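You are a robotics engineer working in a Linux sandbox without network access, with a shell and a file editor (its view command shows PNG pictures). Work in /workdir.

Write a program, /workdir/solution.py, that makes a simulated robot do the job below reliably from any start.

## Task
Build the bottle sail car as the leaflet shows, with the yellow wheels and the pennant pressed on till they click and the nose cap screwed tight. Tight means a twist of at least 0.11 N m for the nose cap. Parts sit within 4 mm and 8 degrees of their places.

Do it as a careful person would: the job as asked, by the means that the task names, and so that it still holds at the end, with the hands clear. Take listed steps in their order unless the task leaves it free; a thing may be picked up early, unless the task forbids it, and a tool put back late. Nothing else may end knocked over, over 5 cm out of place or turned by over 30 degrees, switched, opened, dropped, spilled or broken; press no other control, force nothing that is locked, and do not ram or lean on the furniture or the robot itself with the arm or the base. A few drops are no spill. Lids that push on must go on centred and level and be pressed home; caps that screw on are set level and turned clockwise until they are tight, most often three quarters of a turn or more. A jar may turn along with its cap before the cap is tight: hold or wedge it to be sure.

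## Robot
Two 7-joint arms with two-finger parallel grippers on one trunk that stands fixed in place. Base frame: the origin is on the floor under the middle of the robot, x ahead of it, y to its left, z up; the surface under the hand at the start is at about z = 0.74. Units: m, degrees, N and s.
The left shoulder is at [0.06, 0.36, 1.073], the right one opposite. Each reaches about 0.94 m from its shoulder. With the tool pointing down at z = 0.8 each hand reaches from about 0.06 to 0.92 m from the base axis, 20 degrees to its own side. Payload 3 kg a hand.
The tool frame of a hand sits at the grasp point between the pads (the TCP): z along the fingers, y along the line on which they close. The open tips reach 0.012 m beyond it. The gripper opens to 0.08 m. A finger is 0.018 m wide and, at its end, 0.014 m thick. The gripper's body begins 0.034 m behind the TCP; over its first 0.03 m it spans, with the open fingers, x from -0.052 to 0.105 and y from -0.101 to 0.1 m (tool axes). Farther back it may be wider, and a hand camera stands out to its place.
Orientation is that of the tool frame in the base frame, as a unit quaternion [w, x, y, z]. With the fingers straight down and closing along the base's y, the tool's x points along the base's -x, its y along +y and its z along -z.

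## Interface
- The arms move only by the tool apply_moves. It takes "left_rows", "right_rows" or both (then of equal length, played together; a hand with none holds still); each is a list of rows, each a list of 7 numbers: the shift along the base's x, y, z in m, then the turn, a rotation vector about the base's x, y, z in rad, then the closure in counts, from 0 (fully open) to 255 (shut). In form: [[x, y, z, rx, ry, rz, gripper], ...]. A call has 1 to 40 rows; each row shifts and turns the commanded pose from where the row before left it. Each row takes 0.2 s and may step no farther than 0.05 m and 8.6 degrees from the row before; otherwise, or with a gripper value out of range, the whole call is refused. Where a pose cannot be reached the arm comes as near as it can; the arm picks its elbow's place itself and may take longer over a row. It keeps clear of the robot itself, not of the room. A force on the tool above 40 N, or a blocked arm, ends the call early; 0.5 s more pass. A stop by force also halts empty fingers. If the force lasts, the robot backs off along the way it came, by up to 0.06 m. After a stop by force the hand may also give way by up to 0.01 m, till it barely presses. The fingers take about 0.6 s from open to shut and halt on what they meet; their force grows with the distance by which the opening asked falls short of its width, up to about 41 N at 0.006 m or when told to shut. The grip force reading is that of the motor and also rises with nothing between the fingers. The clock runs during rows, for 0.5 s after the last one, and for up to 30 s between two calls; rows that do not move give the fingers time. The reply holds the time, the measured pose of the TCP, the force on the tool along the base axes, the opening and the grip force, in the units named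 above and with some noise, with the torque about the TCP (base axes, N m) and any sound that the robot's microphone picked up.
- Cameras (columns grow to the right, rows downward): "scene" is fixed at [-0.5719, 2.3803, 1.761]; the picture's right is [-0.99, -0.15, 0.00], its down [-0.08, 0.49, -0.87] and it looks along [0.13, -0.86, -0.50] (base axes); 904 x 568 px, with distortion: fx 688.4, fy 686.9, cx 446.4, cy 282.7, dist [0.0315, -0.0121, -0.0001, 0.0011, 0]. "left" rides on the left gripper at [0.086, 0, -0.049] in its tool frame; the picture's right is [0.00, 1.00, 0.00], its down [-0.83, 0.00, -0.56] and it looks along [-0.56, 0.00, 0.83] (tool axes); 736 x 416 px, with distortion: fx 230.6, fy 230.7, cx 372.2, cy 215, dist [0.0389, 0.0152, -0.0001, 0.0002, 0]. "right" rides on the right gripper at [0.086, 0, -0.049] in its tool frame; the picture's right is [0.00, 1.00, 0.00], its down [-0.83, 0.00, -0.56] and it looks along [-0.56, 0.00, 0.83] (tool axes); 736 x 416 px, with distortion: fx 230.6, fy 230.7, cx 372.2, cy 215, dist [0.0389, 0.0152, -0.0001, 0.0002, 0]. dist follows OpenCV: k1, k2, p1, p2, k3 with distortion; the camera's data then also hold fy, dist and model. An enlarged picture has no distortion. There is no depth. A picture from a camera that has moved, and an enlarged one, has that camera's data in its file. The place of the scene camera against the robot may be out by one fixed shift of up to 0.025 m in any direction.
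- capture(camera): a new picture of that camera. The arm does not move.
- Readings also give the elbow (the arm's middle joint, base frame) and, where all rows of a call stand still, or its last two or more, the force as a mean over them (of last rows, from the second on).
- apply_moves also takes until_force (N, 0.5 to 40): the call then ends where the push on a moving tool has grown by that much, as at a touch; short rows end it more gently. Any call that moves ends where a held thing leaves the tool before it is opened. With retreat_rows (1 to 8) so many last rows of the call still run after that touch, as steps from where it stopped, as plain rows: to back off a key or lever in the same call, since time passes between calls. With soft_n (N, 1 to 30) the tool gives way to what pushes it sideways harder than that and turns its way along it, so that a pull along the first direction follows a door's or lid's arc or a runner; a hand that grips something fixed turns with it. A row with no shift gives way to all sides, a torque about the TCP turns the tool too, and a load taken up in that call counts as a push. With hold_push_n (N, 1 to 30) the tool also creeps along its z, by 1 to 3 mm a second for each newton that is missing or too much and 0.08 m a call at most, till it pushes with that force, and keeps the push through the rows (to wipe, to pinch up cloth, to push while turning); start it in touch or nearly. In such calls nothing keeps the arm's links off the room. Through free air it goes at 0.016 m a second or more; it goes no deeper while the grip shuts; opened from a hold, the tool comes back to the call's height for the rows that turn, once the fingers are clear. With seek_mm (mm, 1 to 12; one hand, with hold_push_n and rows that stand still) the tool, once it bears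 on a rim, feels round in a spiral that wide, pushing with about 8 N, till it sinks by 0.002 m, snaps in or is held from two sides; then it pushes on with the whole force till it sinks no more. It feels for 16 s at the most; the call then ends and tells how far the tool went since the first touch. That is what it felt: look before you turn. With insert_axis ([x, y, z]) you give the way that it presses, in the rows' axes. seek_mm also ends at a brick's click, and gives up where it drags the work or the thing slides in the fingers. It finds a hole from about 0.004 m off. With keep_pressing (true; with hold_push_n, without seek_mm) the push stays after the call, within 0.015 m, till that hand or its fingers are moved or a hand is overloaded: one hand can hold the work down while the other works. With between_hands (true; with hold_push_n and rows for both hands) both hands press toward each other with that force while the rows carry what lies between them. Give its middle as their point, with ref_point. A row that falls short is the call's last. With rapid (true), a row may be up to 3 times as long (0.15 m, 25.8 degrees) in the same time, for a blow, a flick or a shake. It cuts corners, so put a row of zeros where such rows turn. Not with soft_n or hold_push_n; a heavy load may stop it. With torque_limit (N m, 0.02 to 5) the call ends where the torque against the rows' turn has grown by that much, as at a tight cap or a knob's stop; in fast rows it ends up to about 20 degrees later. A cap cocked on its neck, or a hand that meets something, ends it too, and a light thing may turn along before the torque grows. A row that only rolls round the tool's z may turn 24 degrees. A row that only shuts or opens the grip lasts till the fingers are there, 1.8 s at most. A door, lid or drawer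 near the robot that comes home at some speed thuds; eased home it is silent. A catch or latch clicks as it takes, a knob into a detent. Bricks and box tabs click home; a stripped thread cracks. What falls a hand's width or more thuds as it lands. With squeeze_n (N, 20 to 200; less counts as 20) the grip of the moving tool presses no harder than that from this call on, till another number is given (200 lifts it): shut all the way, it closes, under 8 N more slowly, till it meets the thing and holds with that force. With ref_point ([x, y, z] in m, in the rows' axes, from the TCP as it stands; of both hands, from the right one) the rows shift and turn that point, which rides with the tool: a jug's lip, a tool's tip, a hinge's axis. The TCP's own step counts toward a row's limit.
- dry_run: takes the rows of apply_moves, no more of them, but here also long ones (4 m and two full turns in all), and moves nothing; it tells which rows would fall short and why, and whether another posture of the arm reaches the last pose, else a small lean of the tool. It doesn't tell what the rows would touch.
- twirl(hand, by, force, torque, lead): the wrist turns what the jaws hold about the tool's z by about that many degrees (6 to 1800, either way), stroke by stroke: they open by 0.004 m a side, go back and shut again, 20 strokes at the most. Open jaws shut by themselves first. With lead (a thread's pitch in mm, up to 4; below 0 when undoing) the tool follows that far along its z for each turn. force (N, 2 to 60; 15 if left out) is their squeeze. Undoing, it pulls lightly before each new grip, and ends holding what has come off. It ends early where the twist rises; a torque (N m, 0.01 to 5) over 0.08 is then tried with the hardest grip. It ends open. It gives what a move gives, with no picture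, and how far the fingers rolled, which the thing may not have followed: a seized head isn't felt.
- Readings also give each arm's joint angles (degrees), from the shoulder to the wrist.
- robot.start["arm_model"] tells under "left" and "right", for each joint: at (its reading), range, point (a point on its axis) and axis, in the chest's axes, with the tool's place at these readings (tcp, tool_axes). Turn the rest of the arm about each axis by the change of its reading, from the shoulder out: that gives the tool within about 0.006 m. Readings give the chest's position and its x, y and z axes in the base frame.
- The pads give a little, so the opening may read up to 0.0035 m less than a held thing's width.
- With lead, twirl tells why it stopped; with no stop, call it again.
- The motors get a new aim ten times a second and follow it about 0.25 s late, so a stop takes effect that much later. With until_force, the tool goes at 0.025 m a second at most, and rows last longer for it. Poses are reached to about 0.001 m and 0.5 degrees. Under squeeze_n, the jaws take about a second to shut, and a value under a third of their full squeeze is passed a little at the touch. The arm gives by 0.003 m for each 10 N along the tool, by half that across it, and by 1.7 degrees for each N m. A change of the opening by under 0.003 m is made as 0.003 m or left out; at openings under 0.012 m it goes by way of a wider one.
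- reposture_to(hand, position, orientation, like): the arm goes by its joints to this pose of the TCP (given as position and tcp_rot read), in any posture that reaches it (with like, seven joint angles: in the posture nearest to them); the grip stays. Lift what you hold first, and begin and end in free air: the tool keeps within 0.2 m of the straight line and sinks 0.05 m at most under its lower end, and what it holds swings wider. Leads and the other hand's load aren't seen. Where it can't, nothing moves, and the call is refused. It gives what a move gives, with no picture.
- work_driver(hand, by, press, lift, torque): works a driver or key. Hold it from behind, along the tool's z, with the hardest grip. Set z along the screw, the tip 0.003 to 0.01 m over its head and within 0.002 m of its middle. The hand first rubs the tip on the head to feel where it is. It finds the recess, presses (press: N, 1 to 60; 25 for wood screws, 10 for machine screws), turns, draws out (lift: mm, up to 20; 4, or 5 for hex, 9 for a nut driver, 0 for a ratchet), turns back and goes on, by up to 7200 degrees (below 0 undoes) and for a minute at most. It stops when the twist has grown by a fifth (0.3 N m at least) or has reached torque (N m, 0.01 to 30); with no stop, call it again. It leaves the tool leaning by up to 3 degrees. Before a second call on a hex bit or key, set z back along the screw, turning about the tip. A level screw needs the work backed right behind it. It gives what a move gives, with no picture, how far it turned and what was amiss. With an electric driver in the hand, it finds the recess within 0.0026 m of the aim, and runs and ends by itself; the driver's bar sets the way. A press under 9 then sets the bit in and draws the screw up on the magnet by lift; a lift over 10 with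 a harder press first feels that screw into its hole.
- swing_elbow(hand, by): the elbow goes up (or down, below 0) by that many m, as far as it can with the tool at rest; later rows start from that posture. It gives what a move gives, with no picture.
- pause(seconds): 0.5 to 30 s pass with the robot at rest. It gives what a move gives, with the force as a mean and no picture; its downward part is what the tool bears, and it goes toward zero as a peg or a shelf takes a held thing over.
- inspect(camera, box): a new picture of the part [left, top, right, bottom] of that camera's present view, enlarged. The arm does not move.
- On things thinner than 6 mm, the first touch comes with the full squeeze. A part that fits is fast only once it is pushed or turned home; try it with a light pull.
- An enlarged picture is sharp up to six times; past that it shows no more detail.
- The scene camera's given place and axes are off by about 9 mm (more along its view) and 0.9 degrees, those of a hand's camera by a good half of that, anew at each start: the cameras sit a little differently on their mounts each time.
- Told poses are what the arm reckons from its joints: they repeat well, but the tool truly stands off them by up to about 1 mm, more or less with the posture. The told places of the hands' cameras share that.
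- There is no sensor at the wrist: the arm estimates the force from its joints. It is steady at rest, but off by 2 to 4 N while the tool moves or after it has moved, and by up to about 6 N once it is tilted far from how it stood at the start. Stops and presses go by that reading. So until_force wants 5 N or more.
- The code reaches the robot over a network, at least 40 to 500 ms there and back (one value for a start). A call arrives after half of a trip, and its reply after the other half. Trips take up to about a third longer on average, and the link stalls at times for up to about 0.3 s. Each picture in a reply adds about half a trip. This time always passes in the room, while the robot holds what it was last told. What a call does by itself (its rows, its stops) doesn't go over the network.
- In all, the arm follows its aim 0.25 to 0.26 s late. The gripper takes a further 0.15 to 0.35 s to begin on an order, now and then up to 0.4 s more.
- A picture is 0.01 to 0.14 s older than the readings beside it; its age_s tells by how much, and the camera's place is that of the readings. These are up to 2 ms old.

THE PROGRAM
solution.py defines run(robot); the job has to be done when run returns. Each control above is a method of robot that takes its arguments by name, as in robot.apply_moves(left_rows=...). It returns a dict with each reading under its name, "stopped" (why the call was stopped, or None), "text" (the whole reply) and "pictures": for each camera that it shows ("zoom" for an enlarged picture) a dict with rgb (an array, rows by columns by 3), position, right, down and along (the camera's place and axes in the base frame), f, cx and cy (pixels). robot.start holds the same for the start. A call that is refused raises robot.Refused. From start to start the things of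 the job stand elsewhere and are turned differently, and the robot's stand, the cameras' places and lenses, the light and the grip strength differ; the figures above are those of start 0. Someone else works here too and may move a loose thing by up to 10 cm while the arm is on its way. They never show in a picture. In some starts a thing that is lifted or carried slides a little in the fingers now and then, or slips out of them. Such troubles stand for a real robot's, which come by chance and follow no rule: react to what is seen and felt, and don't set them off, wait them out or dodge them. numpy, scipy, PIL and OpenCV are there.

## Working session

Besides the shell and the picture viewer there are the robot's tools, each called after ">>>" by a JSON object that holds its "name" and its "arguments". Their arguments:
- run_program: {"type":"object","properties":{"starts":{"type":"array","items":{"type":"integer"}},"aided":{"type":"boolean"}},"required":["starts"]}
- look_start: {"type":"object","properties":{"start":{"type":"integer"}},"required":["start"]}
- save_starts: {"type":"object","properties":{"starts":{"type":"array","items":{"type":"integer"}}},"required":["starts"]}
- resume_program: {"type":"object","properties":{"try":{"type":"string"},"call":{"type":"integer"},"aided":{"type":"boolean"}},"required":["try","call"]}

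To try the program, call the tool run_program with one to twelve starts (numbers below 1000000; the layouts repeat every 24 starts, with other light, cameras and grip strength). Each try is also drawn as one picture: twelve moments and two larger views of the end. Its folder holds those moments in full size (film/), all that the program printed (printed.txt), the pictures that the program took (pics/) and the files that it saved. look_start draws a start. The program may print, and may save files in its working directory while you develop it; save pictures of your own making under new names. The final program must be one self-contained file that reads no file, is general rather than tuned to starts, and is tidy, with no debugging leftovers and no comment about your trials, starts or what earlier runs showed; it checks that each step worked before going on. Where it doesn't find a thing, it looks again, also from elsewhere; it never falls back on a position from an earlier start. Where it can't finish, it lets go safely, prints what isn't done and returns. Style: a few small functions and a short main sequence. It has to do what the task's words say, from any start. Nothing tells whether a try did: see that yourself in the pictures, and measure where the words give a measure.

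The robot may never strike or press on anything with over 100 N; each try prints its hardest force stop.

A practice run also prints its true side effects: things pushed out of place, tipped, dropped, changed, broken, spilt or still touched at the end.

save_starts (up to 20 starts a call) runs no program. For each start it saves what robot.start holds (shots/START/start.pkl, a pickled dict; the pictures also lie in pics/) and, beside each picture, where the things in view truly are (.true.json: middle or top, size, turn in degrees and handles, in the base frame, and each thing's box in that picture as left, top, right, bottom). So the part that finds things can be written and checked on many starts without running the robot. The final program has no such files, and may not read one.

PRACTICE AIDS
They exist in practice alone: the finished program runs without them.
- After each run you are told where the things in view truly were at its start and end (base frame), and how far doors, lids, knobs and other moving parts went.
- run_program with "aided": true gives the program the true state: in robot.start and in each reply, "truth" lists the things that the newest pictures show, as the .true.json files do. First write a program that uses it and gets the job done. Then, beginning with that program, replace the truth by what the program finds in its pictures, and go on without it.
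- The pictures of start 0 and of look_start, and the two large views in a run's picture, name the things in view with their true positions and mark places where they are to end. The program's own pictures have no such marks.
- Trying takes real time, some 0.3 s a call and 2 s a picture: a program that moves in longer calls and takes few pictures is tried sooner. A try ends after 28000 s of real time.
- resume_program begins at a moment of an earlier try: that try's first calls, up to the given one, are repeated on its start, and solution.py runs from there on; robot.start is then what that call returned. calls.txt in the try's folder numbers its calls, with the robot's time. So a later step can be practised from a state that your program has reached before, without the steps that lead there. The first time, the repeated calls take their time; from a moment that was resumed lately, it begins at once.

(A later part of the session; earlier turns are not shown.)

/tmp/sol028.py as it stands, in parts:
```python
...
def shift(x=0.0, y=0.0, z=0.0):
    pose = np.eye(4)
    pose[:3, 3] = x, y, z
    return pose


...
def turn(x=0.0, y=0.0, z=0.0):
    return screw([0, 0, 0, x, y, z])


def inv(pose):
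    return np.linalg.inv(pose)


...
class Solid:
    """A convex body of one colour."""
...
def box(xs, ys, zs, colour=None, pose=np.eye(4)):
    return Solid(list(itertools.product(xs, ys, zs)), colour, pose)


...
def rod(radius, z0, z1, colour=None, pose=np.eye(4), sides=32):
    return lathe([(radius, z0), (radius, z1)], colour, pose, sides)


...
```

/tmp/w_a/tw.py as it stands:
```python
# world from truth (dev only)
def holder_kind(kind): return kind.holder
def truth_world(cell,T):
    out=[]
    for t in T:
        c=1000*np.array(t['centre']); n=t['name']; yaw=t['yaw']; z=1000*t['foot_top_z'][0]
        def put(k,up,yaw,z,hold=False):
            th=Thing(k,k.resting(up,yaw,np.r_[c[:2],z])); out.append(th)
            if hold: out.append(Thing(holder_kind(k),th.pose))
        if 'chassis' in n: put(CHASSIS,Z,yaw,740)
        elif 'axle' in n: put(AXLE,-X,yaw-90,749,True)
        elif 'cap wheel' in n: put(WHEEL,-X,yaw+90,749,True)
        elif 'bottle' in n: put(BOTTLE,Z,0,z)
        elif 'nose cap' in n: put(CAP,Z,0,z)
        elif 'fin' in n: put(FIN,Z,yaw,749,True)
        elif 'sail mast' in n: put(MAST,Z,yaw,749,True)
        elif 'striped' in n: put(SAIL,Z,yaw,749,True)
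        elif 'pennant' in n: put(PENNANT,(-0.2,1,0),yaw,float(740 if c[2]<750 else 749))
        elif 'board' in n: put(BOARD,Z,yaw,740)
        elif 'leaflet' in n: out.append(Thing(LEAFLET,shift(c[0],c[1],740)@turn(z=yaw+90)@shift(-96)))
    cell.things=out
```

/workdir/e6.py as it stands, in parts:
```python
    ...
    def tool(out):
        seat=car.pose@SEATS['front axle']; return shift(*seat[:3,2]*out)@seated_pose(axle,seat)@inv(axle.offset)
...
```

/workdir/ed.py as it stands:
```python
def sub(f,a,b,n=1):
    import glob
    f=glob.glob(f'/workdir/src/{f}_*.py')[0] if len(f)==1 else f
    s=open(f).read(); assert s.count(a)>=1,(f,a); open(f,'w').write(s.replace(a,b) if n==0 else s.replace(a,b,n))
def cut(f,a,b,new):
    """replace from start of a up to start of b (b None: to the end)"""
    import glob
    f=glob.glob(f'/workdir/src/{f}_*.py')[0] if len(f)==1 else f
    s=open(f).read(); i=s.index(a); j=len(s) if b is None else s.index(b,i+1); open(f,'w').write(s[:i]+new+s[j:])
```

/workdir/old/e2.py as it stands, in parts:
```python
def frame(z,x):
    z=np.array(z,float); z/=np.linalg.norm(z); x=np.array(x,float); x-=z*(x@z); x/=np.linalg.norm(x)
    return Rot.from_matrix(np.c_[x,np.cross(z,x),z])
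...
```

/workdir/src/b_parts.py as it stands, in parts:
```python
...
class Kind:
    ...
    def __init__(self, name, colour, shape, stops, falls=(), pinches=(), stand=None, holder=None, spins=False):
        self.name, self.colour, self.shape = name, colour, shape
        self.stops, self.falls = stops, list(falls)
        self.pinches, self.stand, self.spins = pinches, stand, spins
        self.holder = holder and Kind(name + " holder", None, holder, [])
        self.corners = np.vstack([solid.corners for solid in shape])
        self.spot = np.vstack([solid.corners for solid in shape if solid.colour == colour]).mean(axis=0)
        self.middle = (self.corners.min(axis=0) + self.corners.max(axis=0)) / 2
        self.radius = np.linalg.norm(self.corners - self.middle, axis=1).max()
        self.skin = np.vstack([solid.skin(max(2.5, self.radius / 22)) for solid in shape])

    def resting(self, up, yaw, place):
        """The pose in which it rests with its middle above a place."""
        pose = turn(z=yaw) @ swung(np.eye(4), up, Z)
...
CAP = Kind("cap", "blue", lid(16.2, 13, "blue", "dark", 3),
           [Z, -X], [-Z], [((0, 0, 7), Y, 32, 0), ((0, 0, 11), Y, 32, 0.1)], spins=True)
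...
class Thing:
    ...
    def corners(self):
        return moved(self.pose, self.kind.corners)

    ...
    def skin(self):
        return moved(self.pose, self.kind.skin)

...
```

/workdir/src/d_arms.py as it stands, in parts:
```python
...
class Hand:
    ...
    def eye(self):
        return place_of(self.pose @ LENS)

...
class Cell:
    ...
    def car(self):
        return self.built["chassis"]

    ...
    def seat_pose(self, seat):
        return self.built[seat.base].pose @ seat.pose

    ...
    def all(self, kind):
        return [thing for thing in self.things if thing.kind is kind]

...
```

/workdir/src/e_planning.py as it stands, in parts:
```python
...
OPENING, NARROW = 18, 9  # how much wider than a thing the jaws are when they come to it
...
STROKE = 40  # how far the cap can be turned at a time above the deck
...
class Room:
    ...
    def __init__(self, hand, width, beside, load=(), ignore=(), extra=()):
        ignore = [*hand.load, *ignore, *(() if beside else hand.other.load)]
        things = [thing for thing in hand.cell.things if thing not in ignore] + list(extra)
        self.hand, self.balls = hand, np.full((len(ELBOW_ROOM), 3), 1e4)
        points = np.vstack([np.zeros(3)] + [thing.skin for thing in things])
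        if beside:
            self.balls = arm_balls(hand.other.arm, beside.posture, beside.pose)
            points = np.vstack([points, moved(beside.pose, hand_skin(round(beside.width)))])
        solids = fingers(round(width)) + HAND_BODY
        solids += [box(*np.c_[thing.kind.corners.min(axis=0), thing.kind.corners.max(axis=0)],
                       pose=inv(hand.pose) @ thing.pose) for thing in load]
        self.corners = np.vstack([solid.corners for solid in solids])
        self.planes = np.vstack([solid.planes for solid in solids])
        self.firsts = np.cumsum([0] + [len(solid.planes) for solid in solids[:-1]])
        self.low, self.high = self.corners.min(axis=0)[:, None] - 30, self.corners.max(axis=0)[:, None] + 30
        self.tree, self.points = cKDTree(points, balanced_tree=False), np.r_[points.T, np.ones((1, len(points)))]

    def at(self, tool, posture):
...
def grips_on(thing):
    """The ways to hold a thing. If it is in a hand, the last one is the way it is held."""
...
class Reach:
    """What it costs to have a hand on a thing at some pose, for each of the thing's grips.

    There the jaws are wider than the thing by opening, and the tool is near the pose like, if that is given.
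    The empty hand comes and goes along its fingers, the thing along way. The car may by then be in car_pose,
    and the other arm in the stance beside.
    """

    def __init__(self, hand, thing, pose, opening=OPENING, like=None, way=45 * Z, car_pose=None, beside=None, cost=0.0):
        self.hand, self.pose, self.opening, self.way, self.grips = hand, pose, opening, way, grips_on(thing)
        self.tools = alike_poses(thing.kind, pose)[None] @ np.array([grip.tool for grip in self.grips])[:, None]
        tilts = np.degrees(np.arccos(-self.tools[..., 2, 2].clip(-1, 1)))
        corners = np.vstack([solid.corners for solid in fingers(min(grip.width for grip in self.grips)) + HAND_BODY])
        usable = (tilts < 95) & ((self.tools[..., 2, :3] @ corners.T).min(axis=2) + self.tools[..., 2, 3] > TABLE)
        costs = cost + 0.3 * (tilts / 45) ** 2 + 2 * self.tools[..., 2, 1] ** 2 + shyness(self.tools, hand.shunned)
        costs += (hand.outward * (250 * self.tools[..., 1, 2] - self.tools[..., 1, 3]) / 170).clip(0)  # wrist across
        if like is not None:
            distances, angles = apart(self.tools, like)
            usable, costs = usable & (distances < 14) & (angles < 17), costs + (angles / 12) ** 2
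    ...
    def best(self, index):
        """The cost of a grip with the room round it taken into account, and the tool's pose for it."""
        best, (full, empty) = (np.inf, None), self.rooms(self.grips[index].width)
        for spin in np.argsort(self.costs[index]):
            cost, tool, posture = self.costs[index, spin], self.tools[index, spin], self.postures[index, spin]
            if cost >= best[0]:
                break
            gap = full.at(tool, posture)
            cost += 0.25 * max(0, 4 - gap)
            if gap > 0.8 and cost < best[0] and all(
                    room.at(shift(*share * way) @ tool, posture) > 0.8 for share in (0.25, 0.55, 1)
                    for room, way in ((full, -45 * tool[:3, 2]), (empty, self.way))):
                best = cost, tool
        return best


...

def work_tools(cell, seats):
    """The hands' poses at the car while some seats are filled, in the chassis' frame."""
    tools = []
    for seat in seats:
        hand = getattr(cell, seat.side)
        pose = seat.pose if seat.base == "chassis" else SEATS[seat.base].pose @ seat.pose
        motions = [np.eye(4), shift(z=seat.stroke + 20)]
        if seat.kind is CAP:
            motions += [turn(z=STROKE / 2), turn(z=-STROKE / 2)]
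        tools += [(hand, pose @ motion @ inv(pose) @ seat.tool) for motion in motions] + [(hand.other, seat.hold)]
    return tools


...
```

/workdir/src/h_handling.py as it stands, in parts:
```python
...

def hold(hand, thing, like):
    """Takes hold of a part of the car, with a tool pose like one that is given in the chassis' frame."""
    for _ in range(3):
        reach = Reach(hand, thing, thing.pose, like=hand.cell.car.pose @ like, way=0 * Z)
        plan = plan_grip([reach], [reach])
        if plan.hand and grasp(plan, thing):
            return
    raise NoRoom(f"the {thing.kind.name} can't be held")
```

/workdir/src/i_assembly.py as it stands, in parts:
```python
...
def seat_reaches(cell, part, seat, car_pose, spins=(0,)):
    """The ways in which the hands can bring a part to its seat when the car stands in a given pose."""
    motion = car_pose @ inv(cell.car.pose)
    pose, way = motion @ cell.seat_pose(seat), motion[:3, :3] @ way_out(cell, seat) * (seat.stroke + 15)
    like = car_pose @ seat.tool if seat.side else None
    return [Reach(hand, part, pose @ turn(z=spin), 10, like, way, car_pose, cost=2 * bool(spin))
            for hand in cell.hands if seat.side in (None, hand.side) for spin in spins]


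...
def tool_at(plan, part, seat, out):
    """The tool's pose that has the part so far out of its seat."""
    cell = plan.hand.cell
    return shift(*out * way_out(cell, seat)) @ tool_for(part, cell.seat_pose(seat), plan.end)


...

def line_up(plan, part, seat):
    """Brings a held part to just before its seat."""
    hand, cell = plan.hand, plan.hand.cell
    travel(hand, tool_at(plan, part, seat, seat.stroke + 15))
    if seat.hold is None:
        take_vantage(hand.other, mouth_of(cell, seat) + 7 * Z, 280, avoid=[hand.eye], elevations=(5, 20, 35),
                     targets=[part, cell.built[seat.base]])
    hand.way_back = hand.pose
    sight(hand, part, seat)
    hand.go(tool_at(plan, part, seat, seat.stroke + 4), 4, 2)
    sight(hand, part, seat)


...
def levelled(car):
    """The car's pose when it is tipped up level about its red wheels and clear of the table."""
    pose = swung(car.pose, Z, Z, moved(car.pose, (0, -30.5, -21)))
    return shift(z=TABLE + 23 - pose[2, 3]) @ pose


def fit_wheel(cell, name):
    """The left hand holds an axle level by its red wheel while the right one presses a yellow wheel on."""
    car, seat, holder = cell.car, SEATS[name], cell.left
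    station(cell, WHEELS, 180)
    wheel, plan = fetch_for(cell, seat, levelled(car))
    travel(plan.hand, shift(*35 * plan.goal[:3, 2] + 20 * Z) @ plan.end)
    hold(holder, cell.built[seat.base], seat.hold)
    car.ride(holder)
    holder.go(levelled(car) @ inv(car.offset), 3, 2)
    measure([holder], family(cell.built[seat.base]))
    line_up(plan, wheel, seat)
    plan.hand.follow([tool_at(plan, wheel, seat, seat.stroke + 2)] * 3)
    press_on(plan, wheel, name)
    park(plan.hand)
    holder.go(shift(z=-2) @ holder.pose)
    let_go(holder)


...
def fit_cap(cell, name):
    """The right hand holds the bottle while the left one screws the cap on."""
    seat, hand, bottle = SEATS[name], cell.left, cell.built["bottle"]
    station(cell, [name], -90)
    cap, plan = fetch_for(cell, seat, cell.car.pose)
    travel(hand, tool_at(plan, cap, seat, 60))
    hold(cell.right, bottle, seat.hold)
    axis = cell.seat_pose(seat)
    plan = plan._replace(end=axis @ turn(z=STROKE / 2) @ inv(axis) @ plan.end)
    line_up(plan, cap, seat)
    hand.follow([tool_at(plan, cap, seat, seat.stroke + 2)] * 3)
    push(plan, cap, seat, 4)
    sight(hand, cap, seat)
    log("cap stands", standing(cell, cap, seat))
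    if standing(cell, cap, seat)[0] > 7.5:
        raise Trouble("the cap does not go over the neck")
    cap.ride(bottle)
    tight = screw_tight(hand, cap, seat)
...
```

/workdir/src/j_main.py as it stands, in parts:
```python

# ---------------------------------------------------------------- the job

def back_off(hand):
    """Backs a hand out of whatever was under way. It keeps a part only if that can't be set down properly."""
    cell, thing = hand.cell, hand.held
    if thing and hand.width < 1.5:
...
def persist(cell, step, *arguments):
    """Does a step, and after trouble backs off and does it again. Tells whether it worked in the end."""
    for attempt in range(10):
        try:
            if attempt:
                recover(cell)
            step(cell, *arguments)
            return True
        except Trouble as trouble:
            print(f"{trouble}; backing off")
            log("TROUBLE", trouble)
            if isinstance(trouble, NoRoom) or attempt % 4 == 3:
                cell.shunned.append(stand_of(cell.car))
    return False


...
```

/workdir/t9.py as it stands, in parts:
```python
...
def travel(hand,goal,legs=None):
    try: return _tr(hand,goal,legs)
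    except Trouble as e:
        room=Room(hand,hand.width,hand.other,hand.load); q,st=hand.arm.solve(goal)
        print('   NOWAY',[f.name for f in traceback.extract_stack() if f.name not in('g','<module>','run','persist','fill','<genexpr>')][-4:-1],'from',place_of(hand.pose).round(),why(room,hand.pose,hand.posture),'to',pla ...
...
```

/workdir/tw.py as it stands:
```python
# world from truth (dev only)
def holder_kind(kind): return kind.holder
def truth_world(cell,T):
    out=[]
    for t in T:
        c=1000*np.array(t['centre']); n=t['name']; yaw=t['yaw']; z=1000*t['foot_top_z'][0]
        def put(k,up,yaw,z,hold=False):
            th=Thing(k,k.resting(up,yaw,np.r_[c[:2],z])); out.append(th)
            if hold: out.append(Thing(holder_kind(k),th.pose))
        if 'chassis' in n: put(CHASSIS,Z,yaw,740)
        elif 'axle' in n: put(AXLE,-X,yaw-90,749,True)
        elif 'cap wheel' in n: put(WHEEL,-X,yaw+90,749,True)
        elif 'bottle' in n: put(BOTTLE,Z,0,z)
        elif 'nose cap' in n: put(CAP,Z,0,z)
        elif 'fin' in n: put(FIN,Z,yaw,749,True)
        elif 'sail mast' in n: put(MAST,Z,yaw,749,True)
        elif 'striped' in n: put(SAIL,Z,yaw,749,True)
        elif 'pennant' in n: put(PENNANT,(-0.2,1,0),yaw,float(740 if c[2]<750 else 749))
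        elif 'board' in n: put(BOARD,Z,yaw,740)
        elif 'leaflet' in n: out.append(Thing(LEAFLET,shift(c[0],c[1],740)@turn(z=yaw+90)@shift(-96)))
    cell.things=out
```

```bash
cd /workdir; python - <<'E'
from ed import *
sub('b','''        self.skin = np.vstack([solid.skin(max(2.5, self.radius / 22)) for solid in shape])
''','''        self.skin = np.vstack([solid.skin(max(2.5, self.radius / 22)) for solid in shape])
        spans = np.c_[self.corners.min(axis=0), self.corners.max(axis=0)]
        self.envelope = rod(1.08 * spans[0, 1], *spans[2], sides=8) if spins else box(*spans)
''')
sub('e','''        solids += [box(*np.c_[thing.kind.corners.min(axis=0), thing.kind.corners.max(axis=0)],
                       pose=inv(hand.pose) @ thing.pose) for thing in load]
        self.corners = np.vstack([solid.corners for solid in solids])
''','''        solids += [Solid(thing.kind.envelope.corners, pose=inv(hand.pose) @ thing.pose) for thing in load]
        self.corners = np.vstack([solid.corners for solid in solids])
''')
sub('e','''    The empty hand comes and goes along its fingers, the thing along way. The car may by then be in car_pose,
    and the other arm in the stance beside.
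    """

    def __init__(self, hand, thing, pose, opening=OPENING, like=None, way=45 * Z, car_pose=None, beside=None, cost=0.0):
        self.hand, self.pose, self.opening, self.way, self.grips = hand, pose, opening, way, grips_on(thing)
''','''    The empty hand comes and goes along its fingers, the thing along way, and there has to be room for some more
    motions. The car may by then be in car_pose, and the other arm in the stance beside.
    """

    def __init__(self, hand, thing, pose, opening=OPENING, like=None, way=45 * Z, motions=(), car_pose=None,
                 beside=None, cost=0.0):
        self.hand, self.pose, self.opening, self.grips = hand, pose, opening, grips_on(thing)
        self.motions = [shift(*share * way) for share in (0.25, 0.55, 1) if way.any()] + list(motions)
''')
sub('e','''            if gap > 0.8 and cost < best[0] and all(
                    room.at(shift(*share * way) @ tool, posture) > 0.8 for share in (0.25, 0.55, 1)
                    for room, way in ((full, -45 * tool[:3, 2]), (empty, self.way))):
                best = cost, tool''','''            checks = [(full, tool @ shift(z=-back)) for back in (11, 25, 45)] + [(empty, m @ tool) for m in self.motions]
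            if gap > 0.8 and cost < best[0] and all(room.at(pose, posture) > 0.8 for room, pose in checks):
                best = cost, tool''')
sub('e','''        motions = [np.eye(4), shift(z=seat.stroke + 20)]
        if seat.kind is CAP:
            motions += [turn(z=STROKE / 2), turn(z=-STROKE / 2)]
        tools += [(hand, pose @ motion @ inv(pose) @ seat.tool) for motion in motions] + [(hand.other, seat.hold)]
''','''        motions = [np.eye(4), shift(*(seat.stroke + 20) * pose[:3, 2])] + swings(seat, pose)
        tools += [(hand, motion @ seat.tool) for motion in motions] + [(hand.other, seat.hold)]
''')
sub('e','''def work_tools(cell, seats):''','''def swings(seat, pose):
    """The motions to both ends of a stroke, if a part is screwed into a seat at that pose."""
    return [pose @ turn(z=side * STROKE / 2) @ inv(pose) for side in (1, -1) if seat.kind is CAP]


def work_tools(cell, seats):''')
sub('h','''def hold(hand, thing, like):
    """Takes hold of a part of the car, with a tool pose like one that is given in the chassis' frame."""
    for _ in range(3):
        reach = Reach(hand, thing, thing.pose, like=hand.cell.car.pose @ like, way=0 * Z)''','''def hold(hand, thing, like, motions=()):
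    """Takes hold of a part of the car, with a tool pose like one that is given in the chassis' frame."""
    for _ in range(3):
        reach = Reach(hand, thing, thing.pose, like=hand.cell.car.pose @ like, way=0 * Z, motions=motions)''')
sub('i','''10, like, way, car_pose, cost=2 * bool(spin))''','''10, like, way, swings(seat, pose), car_pose, cost=2 * bool(spin))''')
sub('i','''def line_up(plan, part, seat):''','''def stand_by(plan):
    """Brings a held part near its seat, ahead of the other hand."""
    travel(plan.hand, shift(*30 * plan.goal[:3, 2] + 20 * Z) @ plan.end)


def line_up(plan, part, seat):''')
sub('i','''    travel(plan.hand, shift(*35 * plan.goal[:3, 2] + 20 * Z) @ plan.end)
    hold(holder, cell.built[seat.base], seat.hold)''','''    stand_by(plan)
    hold(holder, cell.built[seat.base], seat.hold, [levelled(car) @ inv(car.pose)])''')
sub('i','''    travel(hand, tool_at(plan, cap, seat, 60))
    hold(cell.right, bottle, seat.hold)
    axis = cell.seat_pose(seat)
    plan = plan._replace(end=axis @ turn(z=STROKE / 2) @ inv(axis) @ plan.end)
''','''    stand_by(plan)
    hold(cell.right, bottle, seat.hold)
    plan = plan._replace(end=swings(seat, cell.seat_pose(seat))[0] @ plan.end)
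''')
sub('j','''    for attempt in range(10):
        try:''','''    deadline = cell.reply["t"] + PATIENCE
    for attempt in range(10):
        if cell.reply["t"] > deadline:
            break
        try:''')
sub('j','''- the job
''','''- the job

PATIENCE = 1200  # for how many seconds a step is tried again

''')
E
grep -n "Reach(" src/*.py | cut -c1-190; cat e16.py; export OMP_NUM_THREADS=1; (timeout 280 python t9.py 1 5 > /tmp/o1.txt 2>&1 &) ; timeout 290 python t9.py 3 0 > /tmp/o2.txt 2>&1; cat /tmp/o1.txt /tmp/o2.txt | cut -c1-330 | awk '!(/screw_tight/ && n++>2)'
```

```text
src/e_planning.py:364:        there = [Reach(hand, thing, pose) for hand in {reach.hand for reach in starts + ends}]
src/e_planning.py:379:            plan = plan_grip(givers, [Reach(giver, thing, pose, 12)])
src/e_planning.py:382:                cost = plan.cost + plan_grip([Reach(giver.other, thing, pose, way=0 * Z, beside=stance)], ends).cost
src/e_planning.py:390:        plan = plan_grip(starts, [Reach(hand, thing, pose, 12) for hand in {start.hand for start in starts}])
src/h_handling.py:102:        reaches = [Reach(hand, thing, thing.pose, opening, way=45 * Z * (thing.carrier is not hand.other),
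src/h_handling.py:160:    put(fetch(cell, thing, lambda: [Reach(hand, thing, pose) for hand in cell.hands for pose in poses]), thing)
src/h_handling.py:183:        reach = Reach(hand, thing, thing.pose, like=hand.cell.car.pose @ like, way=0 * Z, motions=motions)
src/i_assembly.py:30:    return [Reach(hand, part, pose @ turn(z=spin), 10, like, way, swings(seat, pose), car_pose, cost=2 * bool(spin))
src/i_assembly.py:139:    carry = fetch(cell, car, lambda: [Reach(cell.right, car, raised, like=raised @ BY_POSTS)])
src/i_assembly.py:253:    plan = plan_grip(*([Reach(hand, part, pose, 10, way=0 * Z) for hand in cell.hands]

# dev: fewer attempts, and go on with the later parts after a failed one
def run(robot):
    cell = Cell(robot); resume(cell)
    def few(step,*a):
        n=0
        for attempt in range(9):
            try:
                if attempt: recover(cell)
                step(cell,*a); return True
            except Trouble as trouble:
                print(f"{trouble}; backing off"); log("TROUBLE", trouble); n+='slipped' not in str(trouble)
                if isinstance(trouble, NoRoom): cell.shunned.append(stand_of(cell.car))
                if n>=3: break
        try: recover(cell)
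        except Trouble as e: log("TROUBLE in recover", e)
    if cell.ready or few(get_bearings):
        for name in list(SEATS):
            if SEATS[name].base in cell.built and not few(fill,name):
                log("SKIP",name)
                if name in AXLES+WHEELS: break
    few(stand_clear)
    if 'mast' in cell.built:
        for h in cell.hands: take_vantage(h,cell.car.middle+50*Z,330,elevations=(30,45),targets=cell.group(cell.car),avoid=[h.other.eye])
        pts=np.vstack([t.corners for t in cell.group(cell.car)]); vs=[h.view(pts) for h in cell.hands]
        fit({t:doubt(t)[:2] for t in cell.group(cell.car)},vs,cell.things,(2,5),vs[1:],TRUED)
        for n,t in cell.built.items():
            if n in SEATS: log('FINAL',n,misfit(t,cell.seat_pose(SEATS[n])))
        few(stand_clear)
    print("Not done:",[name for name in SEATS if name not in cell.built])
== layout 1
The sail car is built.
   built 10 sim 813 s, calls 323, cpu 90 s swings 1
== layout 5
   CLASH left wall -35 armwall 29 |all -35 -34.8 t=4 in ['survey', 'park', 'travel', 'travel']
The sail car is built.
   built 10 sim 740 s, calls 301, cpu 65 s swings 1
== layout 3
    - nudge  pennant
The sail car is built.
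   built 10 sim 818 s, calls 321, cpu 78 s swings 3
== layout 0
   CLASH left floor -3 parts board/1 1 |all -3 -3.5 t=390 in ['take', 'take', 'grasp', 'grasp']
   CLASH left cap floor -4.0 t=393 in ['fetch', 'prepare', 'take', 'take']
The sail car is built.
   built 10 sim 741 s, calls 300, cpu 81 s swings 3
```

```bash
cd /workdir && ls && wc -l src/* && cat mk.py && cat dev.py && cat e16.py && cat fakeall.sh
```

```text
at.sh
dbg.py
dev.py
devlib.py
e10.py
e11.py
e12.py
e13.py
e14.py
e15.py
e16.py
e17.py
e18.py
e19.py
e4.py
e5.py
e6.py
e7.py
e8.py
e9.py
ed.py
fake.py
fakeall.sh
lg.sh
lib.py
meas.py
mk.py
mke.sh
mont.py
old
pics
rec.py
replay.py
runs
shots
solution.py
src
start0
sv.py
t1.py
t2.py
t3.py
t4.py
t5.py
t6.py
t7.py
t8.py
t9.py
tpost.py
trec.py
truths.py
tw.py
   149 src/a_geometry.py
   165 src/b_parts.py
   231 src/c_vision.py
   247 src/d_arms.py
   472 src/e_planning.py
    69 src/f_measuring.py
   220 src/g_finding.py
   187 src/h_handling.py
   279 src/i_assembly.py
    79 src/j_main.py
  2098 total
# mk.py [final | exp.py [state.pkl]]
import sys,glob,base64,json,os
src=''.join(open(f).read() for f in sorted(glob.glob('src/?_*.py')))
if sys.argv[1:2]!=['final']:
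    src+=open('dev.py').read()
    if len(sys.argv)>2: src+='\nSTATE=%r\n'%[(json.load(open(os.path.dirname(f)+'/pics/000_left.json'))['position'],int(f.split('start')[1].split('/')[0]),base64.b64encode(open(f,'rb').read())) for f in sys.argv[2:]]
    if len(sys.argv)>1: src+=open(sys.argv[1]).read()
open('solution.py','w').write(src)


# ======== dev only
import pickle, base64, time, os
np.set_printoptions(precision=1, suppress=True, linewidth=200)
_N=[0]; _CELL=[None]; _LOG=[None]
def log(*a):
    if _LOG[0] is None: _LOG[0]=open('log.txt' if 'Fake' not in globals() else '/tmp/log.txt','w')
    print('%6.1f'%(_CELL[0].reply['t'] if _CELL[0] else 0),*a,file=_LOG[0],flush=True)
def six(T): return step_between(np.eye(4),T)
def draw(view,things,scene):
    im=(np.clip(view.rgb,0,1)**0.85*255).astype(np.uint8).copy()
    bodies=[b for t in {*scene,*things} for b in t.bodies()]
    for t in things:
        m=Match(view,t,1.0,bodies)
        for p,o,s in zip(view.pixels(moved(t.pose,m.points)),m.offsets,m.strengths):
            ok=abs(o)<max(1.2,0.6*m.scale)
            cv2.circle(im,tuple((p*16).round().astype(int)),16,(0,255,0) if ok and s>0.2 else (255,255,0) if ok else (255,0,0),-1,cv2.LINE_AA,4)
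    return im[::-1,::-1]
_fit=fit
def fit(doubts,views,scene,reach,*a,**k):
    before=[t.pose for t in doubts]; t0=time.process_time()
    if _CELL[0] is not None and not getattr(fit,'quiet',False) and 'Fake' not in globals():
        T=list({*scene,*doubts}); ix=lambda c: T.index(c) if c in T else None
        loose=a[0] if a else ()
        pickle.dump(dict(things=[(t.kind.name,t.pose,ix(t.carrier)) for t in T],doubts=[(ix(t),d) for t,d in doubts.items()],reach=reach,play=tuple(a[1]),wider=a[2] if len(a)>2 else None,
            views=[dict(told=v.told,camera=v.camera,f=v.f,centre=v.centre,loose=v in loose,gains=getattr(v,'gains',np.ones(3)),blockers=[(s.corners,p) for s,p in v.blockers]) for v in views]),open(f'fit{_N[0]+1:03d}.pkl','wb'))
    r=_fit(doubts,views,scene,reach,*a,**k)
    if _CELL[0] is not None and not getattr(fit,'quiet',False):
        _N[0]+=1; dt=time.process_time()-t0
        log(f'  fit#{_N[0]} ({dt:.1f}s)',*[f'{t.kind.name} {s.sum()/max(len(s),1):.2f}/{len(s)} d={step_between(b,t.pose)}' for t,b,s in zip(doubts,before,r[1])])
        cv2.imwrite(f'fit{_N[0]:03d}.jpg',np.hstack([draw(v,list(doubts),scene) for v in views[-2:]])[...,::-1])
    return r
_V=[]
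def vdict(v): return dict(told=v.told,camera=v.mounted,f=v.f,centre=v.centre,gains=v.gains,blockers=[(s.corners,p) for s,p in v.blockers])
_vi=View.__init__
def _v(self,picture,mount=np.eye(4),gains=np.ones(3),blockers=()): _vi(self,picture,mount,gains,blockers); self.gains=gains; _V.append(self); del _V[:-4]
View.__init__=_v
_POST=open('postures.txt' if 'Fake' not in globals() and not os.path.exists('src') else '/dev/null','w')
_call=Cell.call; _init=Cell.__init__
def _i(self,robot): _init(self,robot); _CELL[0]=self; self.n=0
def _c(self,control,**a):
    if control=='swing_elbow': log('swing from',getattr(self,a['hand']).posture,place_of(getattr(self,a['hand']).pose))
    try: _call(self,control,**a)
    except Trouble: log('SLIP/REFUSED',self.reply['text'][-200:].replace('\n',' | ')); raise
    r=self.reply
    if 'Fake' not in globals():
        for h in self.hands:
            if h.side+'_rows' in a: print(h.side,r['t'],*h.posture,*h.pose[:3].ravel().round(4),*h.force,*h.torque,*h.other.force,*h.other.torque,file=_POST,flush=True)
    extra={k:v for k,v in r.items() if k not in ('stops so far','text','pictures','t','stopped','truth') and not k.startswith(('left','right','chest'))}
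    opts={k:v for k,v in a.items() if not k.endswith('_rows')}
    if control=='swing_elbow': log('SWING',a,getattr(self,a['hand']).posture,'sag %.0f'%getattr(self,a['hand']).sag(getattr(self,a['hand']).posture,getattr(self,a['hand']).pose),place_of(getattr(self,a['hand']).pose),r['text'][:100].replace('\n',' | '))
    if 'click' in r.get('text','') or 'crack' in r.get('text','') or 'thud' in r.get('text',''): log('TEXT',r['text'][-300:].replace('\n',' | '))
    if r['stopped'] or extra or opts:
        for h in self.hands:
            if h.side+'_rows' in a: log('    ',h.side[0],len(a[h.side+'_rows']),opts,place_of(h.pose),'w%.1f'%h.width,'F',h.force,'M',r[h.side+'_torque'],r['stopped'] or '',extra or '')
_ask=Cell.ask
def _a(self,control,**a):
    r=_ask(self,control,**a)
    if control=='dry_run' and 'short' in r['text']: log('   DRY',len(list(a.values())[0]),r['text'][:170])
    return r
Cell.ask=_a; Cell.__init__=_i; Cell.call=_c
KINDS={k.name:k for k in list(globals().values()) if isinstance(k,Kind)}; KINDS.update({k.holder.name:k.holder for k in KINDS.values() if k.holder})
def show(a):
    if isinstance(a,Thing): return a.kind.name
    if isinstance(a,Hand): return a.side
    if isinstance(a,Plan): return 'plan(inf)' if a.hand is None else f'plan({a.hand.side} c={a.cost:.2f} w={a.width} at {place_of(a.start).round()} z{a.start[:3,2]} x{a.start[:3,0]} -> {place_of(a.end).round()} z{a.end[:3,2]} x{a.end[:3,0]})'
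    if isinstance(a,np.ndarray) and a.shape==(4,4): return f'pose{place_of(a).round()} h{heading(a[:3,0]):.0f}'
    if isinstance(a,(str,int,float,bool)): return str(a)
    if isinstance(a,(list,tuple)) and not isinstance(a,Seat): return '['+' '.join(map(show,a))+']'
    return ''
def traced(name):
    f=globals()[name]
    def g(*a,**k):
        log(name,*[show(x) for x in a]); t=time.process_time()
        try: r=f(*a,**k)
        except Trouble as e: log(name,'TROUBLE',e); raise
        if name.startswith(('plan_')): log('  ->',show(r),'(%.1fs)'%(time.process_time()-t))
        return r
    globals()[name]=g
for _n in 'set_right check_over nudge study plan_meeting plan_rest plan_nudge lower back_off station make_room line_up slide_in press_on empty_hands set_down grasp put let_go fetch hold plan_regrip plan_work_place insert press screw_on calibrate survey recover look_round'.split():
    if _n in globals(): traced(_n)
def quiet(name):
    f=globals()[name]
    def g(*a,**k):
        fit.quiet=True; t=time.process_time(); real=name=='recognise' and 'Fake' not in globals() and _CELL[0]
        if real:
            _N[0]+=1; rec=dict(things=[(t.kind.name,t.pose) for t in a[0].things],cand=[t.kind.name for t in a[1]],place=a[2],table=(a[0].table,a[0].table_half),play=np.max([h.play for h in a[0].hands],axis=0),own=len(a[3])); _V[:]=a[3]
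        try: r=f(*a,**k)
        finally: fit.quiet=False
        if real:
            pickle.dump(dict(rec,views=[vdict(v) for v in _V]),open(f'rec{_N[0]:03d}.pkl','wb'))
            if _CELL[0].reply['t']>330 or not r or r.vague: cv2.imwrite(f'fit{_N[0]:03d}.jpg',np.hstack([draw(v,[r] if r else [],a[0].things) for v in _V[:2]])[...,::-1])
        if name=='recognise' and _CELL[0]: log('  recognise#%d'%_N[0],a[1][0].kind.colour,a[2].round(),'->',r and (r.kind.name,r.middle.round().tolist(),r.pose[2,:3].round(2).tolist(),round(heading(r.pose[:3,0])),'vague'*bool(r.vague)),'%.1fs'%(time.process_time()-t))
        elif name!='recognise' and not r: log('  GONE',a[1].kind.name)
        return r
    globals()[name]=g
quiet('recognise'); quiet('still_there')
def state(h,tag=''): log(tag,h.side,place_of(h.pose),'w%.1f'%h.width,'F',h.force,'M',h.cell.reply[h.side+'_torque'])
def save(cell,name):
    idx=lambda c: None if c is None else c.side if isinstance(c,Hand) else cell.things.index(c)
    d=dict(things=[(t.kind.name,t.offset,idx(t.carrier),{k:v for k,v in t.__dict__.items() if k not in ('kind','offset','carrier')}) for t in cell.things],reply={k:v for k,v in cell.reply.items() if k not in('pictures','text','arm_model','truth')},hands=[(h.closure,h.mount,h.gains) for h in cell.hands],built={k:idx(v) for k,v in cell.built.items() if v in cell.things},table=(cell.table,cell.table_half))
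    pickle.dump(d,open(f'/tmp/fs/{cell.robot.n}_{name}.pkl' if 'Fake' in globals() else f'state_{name}.pkl','wb'))
    log('SAVED',name,'t=%.2f'%cell.reply['t'])
def resume(cell):
    if 'STATE' in globals():
        p=np.array(cell.robot.start['pictures']['left']['position']); q,cell.tag,b=min(STATE,key=lambda s:np.abs(p-s[0]).sum()); restore(cell,b); cell.ready=True; log('RESUMED',cell.tag)
def restore(cell,blob):
    d=pickle.loads(base64.b64decode(blob))
    cell.things=[Thing(KINDS[n] if n in KINDS else holder_kind(KINDS[n.replace(' holder','')]),o) for n,o,c,e in d['things']]
    for t,(n,o,c,e) in zip(cell.things,d['things']):
        t.carrier=None if c is None else getattr(cell,c) if isinstance(c,str) else cell.things[c]; t.__dict__.update(e)
    for h,(c,m,g) in zip(cell.hands,d['hands']): h.closure,h.mount,h.gains=c,m,g; h.gripping=c==255
    cell.lost=[]
    for h in cell.hands: h.play=TRUED
    for t in cell.things: t.vague=getattr(t,'vague',False)
    if 'built' in d: cell.built={k:cell.things[v] for k,v in d['built'].items()}; cell.table,cell.table_half=d['table']
def peek(cell,pose):
    if 'Fake' in globals(): return
    _N[0]+=1; vs=[h.view(place_of(pose),35) for h in cell.hands]; log('  peek#%d'%_N[0])
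    cv2.imwrite(f'fit{_N[0]:03d}.jpg',np.hstack([draw(v,[],[]) for v in vs])[...,::-1])

# dev: fewer attempts, and go on with the later parts after a failed one
def run(robot):
    cell = Cell(robot); resume(cell)
    def few(step,*a):
        n=0
        for attempt in range(9):
            try:
                if attempt: recover(cell)
                step(cell,*a); return True
            except Trouble as trouble:
                print(f"{trouble}; backing off"); log("TROUBLE", trouble); n+='slipped' not in str(trouble)
                if isinstance(trouble, NoRoom): cell.shunned.append(stand_of(cell.car))
                if n>=3: break
        try: recover(cell)
        except Trouble as e: log("TROUBLE in recover", e)
    if cell.ready or few(get_bearings):
        for name in list(SEATS):
            if SEATS[name].base in cell.built and not few(fill,name):
                log("SKIP",name)
                if name in AXLES+WHEELS: break
    few(stand_clear)
    if 'mast' in cell.built:
        for h in cell.hands: take_vantage(h,cell.car.middle+50*Z,330,elevations=(30,45),targets=cell.group(cell.car),avoid=[h.other.eye])
        pts=np.vstack([t.corners for t in cell.group(cell.car)]); vs=[h.view(pts) for h in cell.hands]
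        fit({t:doubt(t)[:2] for t in cell.group(cell.car)},vs,cell.things,(2,5),vs[1:],TRUED)
        for n,t in cell.built.items():
            if n in SEATS: log('FINAL',n,misfit(t,cell.seat_pose(SEATS[n])))
        few(stand_clear)
    print("Not done:",[name for name in SEATS if name not in cell.built])
#!/bin/bash
# fakeall.sh tag layouts... (env DROP, SEED) : runs on a snapshot in the background
tag=$1; shift; rm -rf /tmp/w_$tag; mkdir -p /tmp/w_$tag/out; cd /workdir; cp -r src dev.py lib.py fake.py tw.py t9.py truths.py /tmp/w_$tag/; ln -s /workdir/shots /tmp/w_$tag/shots; cd /tmp/w_$tag; sed -i "s#/workdir/#/tmp/w_$tag/#g" lib.py fake.py
export OMP_NUM_THREADS=1
printf '%s\n' "$@" | nohup xargs -P 2 -I{} sh -c 'timeout 900 python t9.py {} > out/{}.txt 2>&1' > /dev/null 2>&1 &
```

```bash
cd /workdir && cat src/j_main.py
```

```text
# ---------------------------------------------------------------- the job

PATIENCE = 1200  # for how many seconds a step is tried again


def back_off(hand):
    """Backs a hand out of whatever was under way. It keeps a part only if that can't be set down properly."""
    cell, thing = hand.cell, hand.held
    if thing and hand.width < 1.5:
        cell.lose(thing)
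    if hand.held and hand.way_back is not None:
        hand.go(hand.way_back, 3, 2)
        hand.way_back = None
    try:
        if hand.held and thing is not cell.car:
            measure([hand], [thing])
            if not (plan := plan_rest(cell, thing, [Holding(hand)], thing.middle[:2])).hand:
                return
            put(plan, thing)
    except Trouble as trouble:
        print(trouble)
    if hand.held:
        lower(hand)
    elif hand.closure:
        let_go(hand)
    hand.set_jaws(80)


def recover(cell):
    for hand in sorted(cell.hands, key=lambda hand: not hand.gripping or hand.held in (None, cell.car)):
        back_off(hand)


def fill(cell, name):
    """Fills a seat, unless that is done."""
    if name not in cell.built:
        save(cell, name.replace(" ", "_"))
        survey(cell)
        {AXLE: fit_axles, WHEEL: fit_wheel, CAP: fit_cap}.get(SEATS[name].kind, fit_from_above)(cell, name)


def persist(cell, step, *arguments):
    """Does a step, and after trouble backs off and does it again. Tells whether it worked in the end."""
    deadline = cell.reply["t"] + PATIENCE
    for attempt in range(10):
        if cell.reply["t"] > deadline:
            break
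        try:
            if attempt:
                recover(cell)
            step(cell, *arguments)
            return True
        except Trouble as trouble:
            print(f"{trouble}; backing off")
            log("TROUBLE", trouble)
            if isinstance(trouble, NoRoom) or attempt % 4 == 3:
                cell.shunned.append(stand_of(cell.car))
    return False


def stand_clear(cell):
    """Leaves the hands empty, open and away from the car."""
    for hand in cell.hands:
        if hand.held:
            lower(hand)
    for hand in cell.hands:
        park(hand)


def run(robot):
    cell = Cell(robot)
    resume(cell)
    checked = ((cell.ready or persist(cell, get_bearings)) and all(persist(cell, fill, name) for name in SEATS)
               and persist(cell, check_over))
    persist(cell, stand_clear)
    missing = [name for name in SEATS if name not in cell.built] + ["the last check"] * (not checked)
    print("Not done: " + ", ".join(missing) if missing else "The sail car is built.")
```

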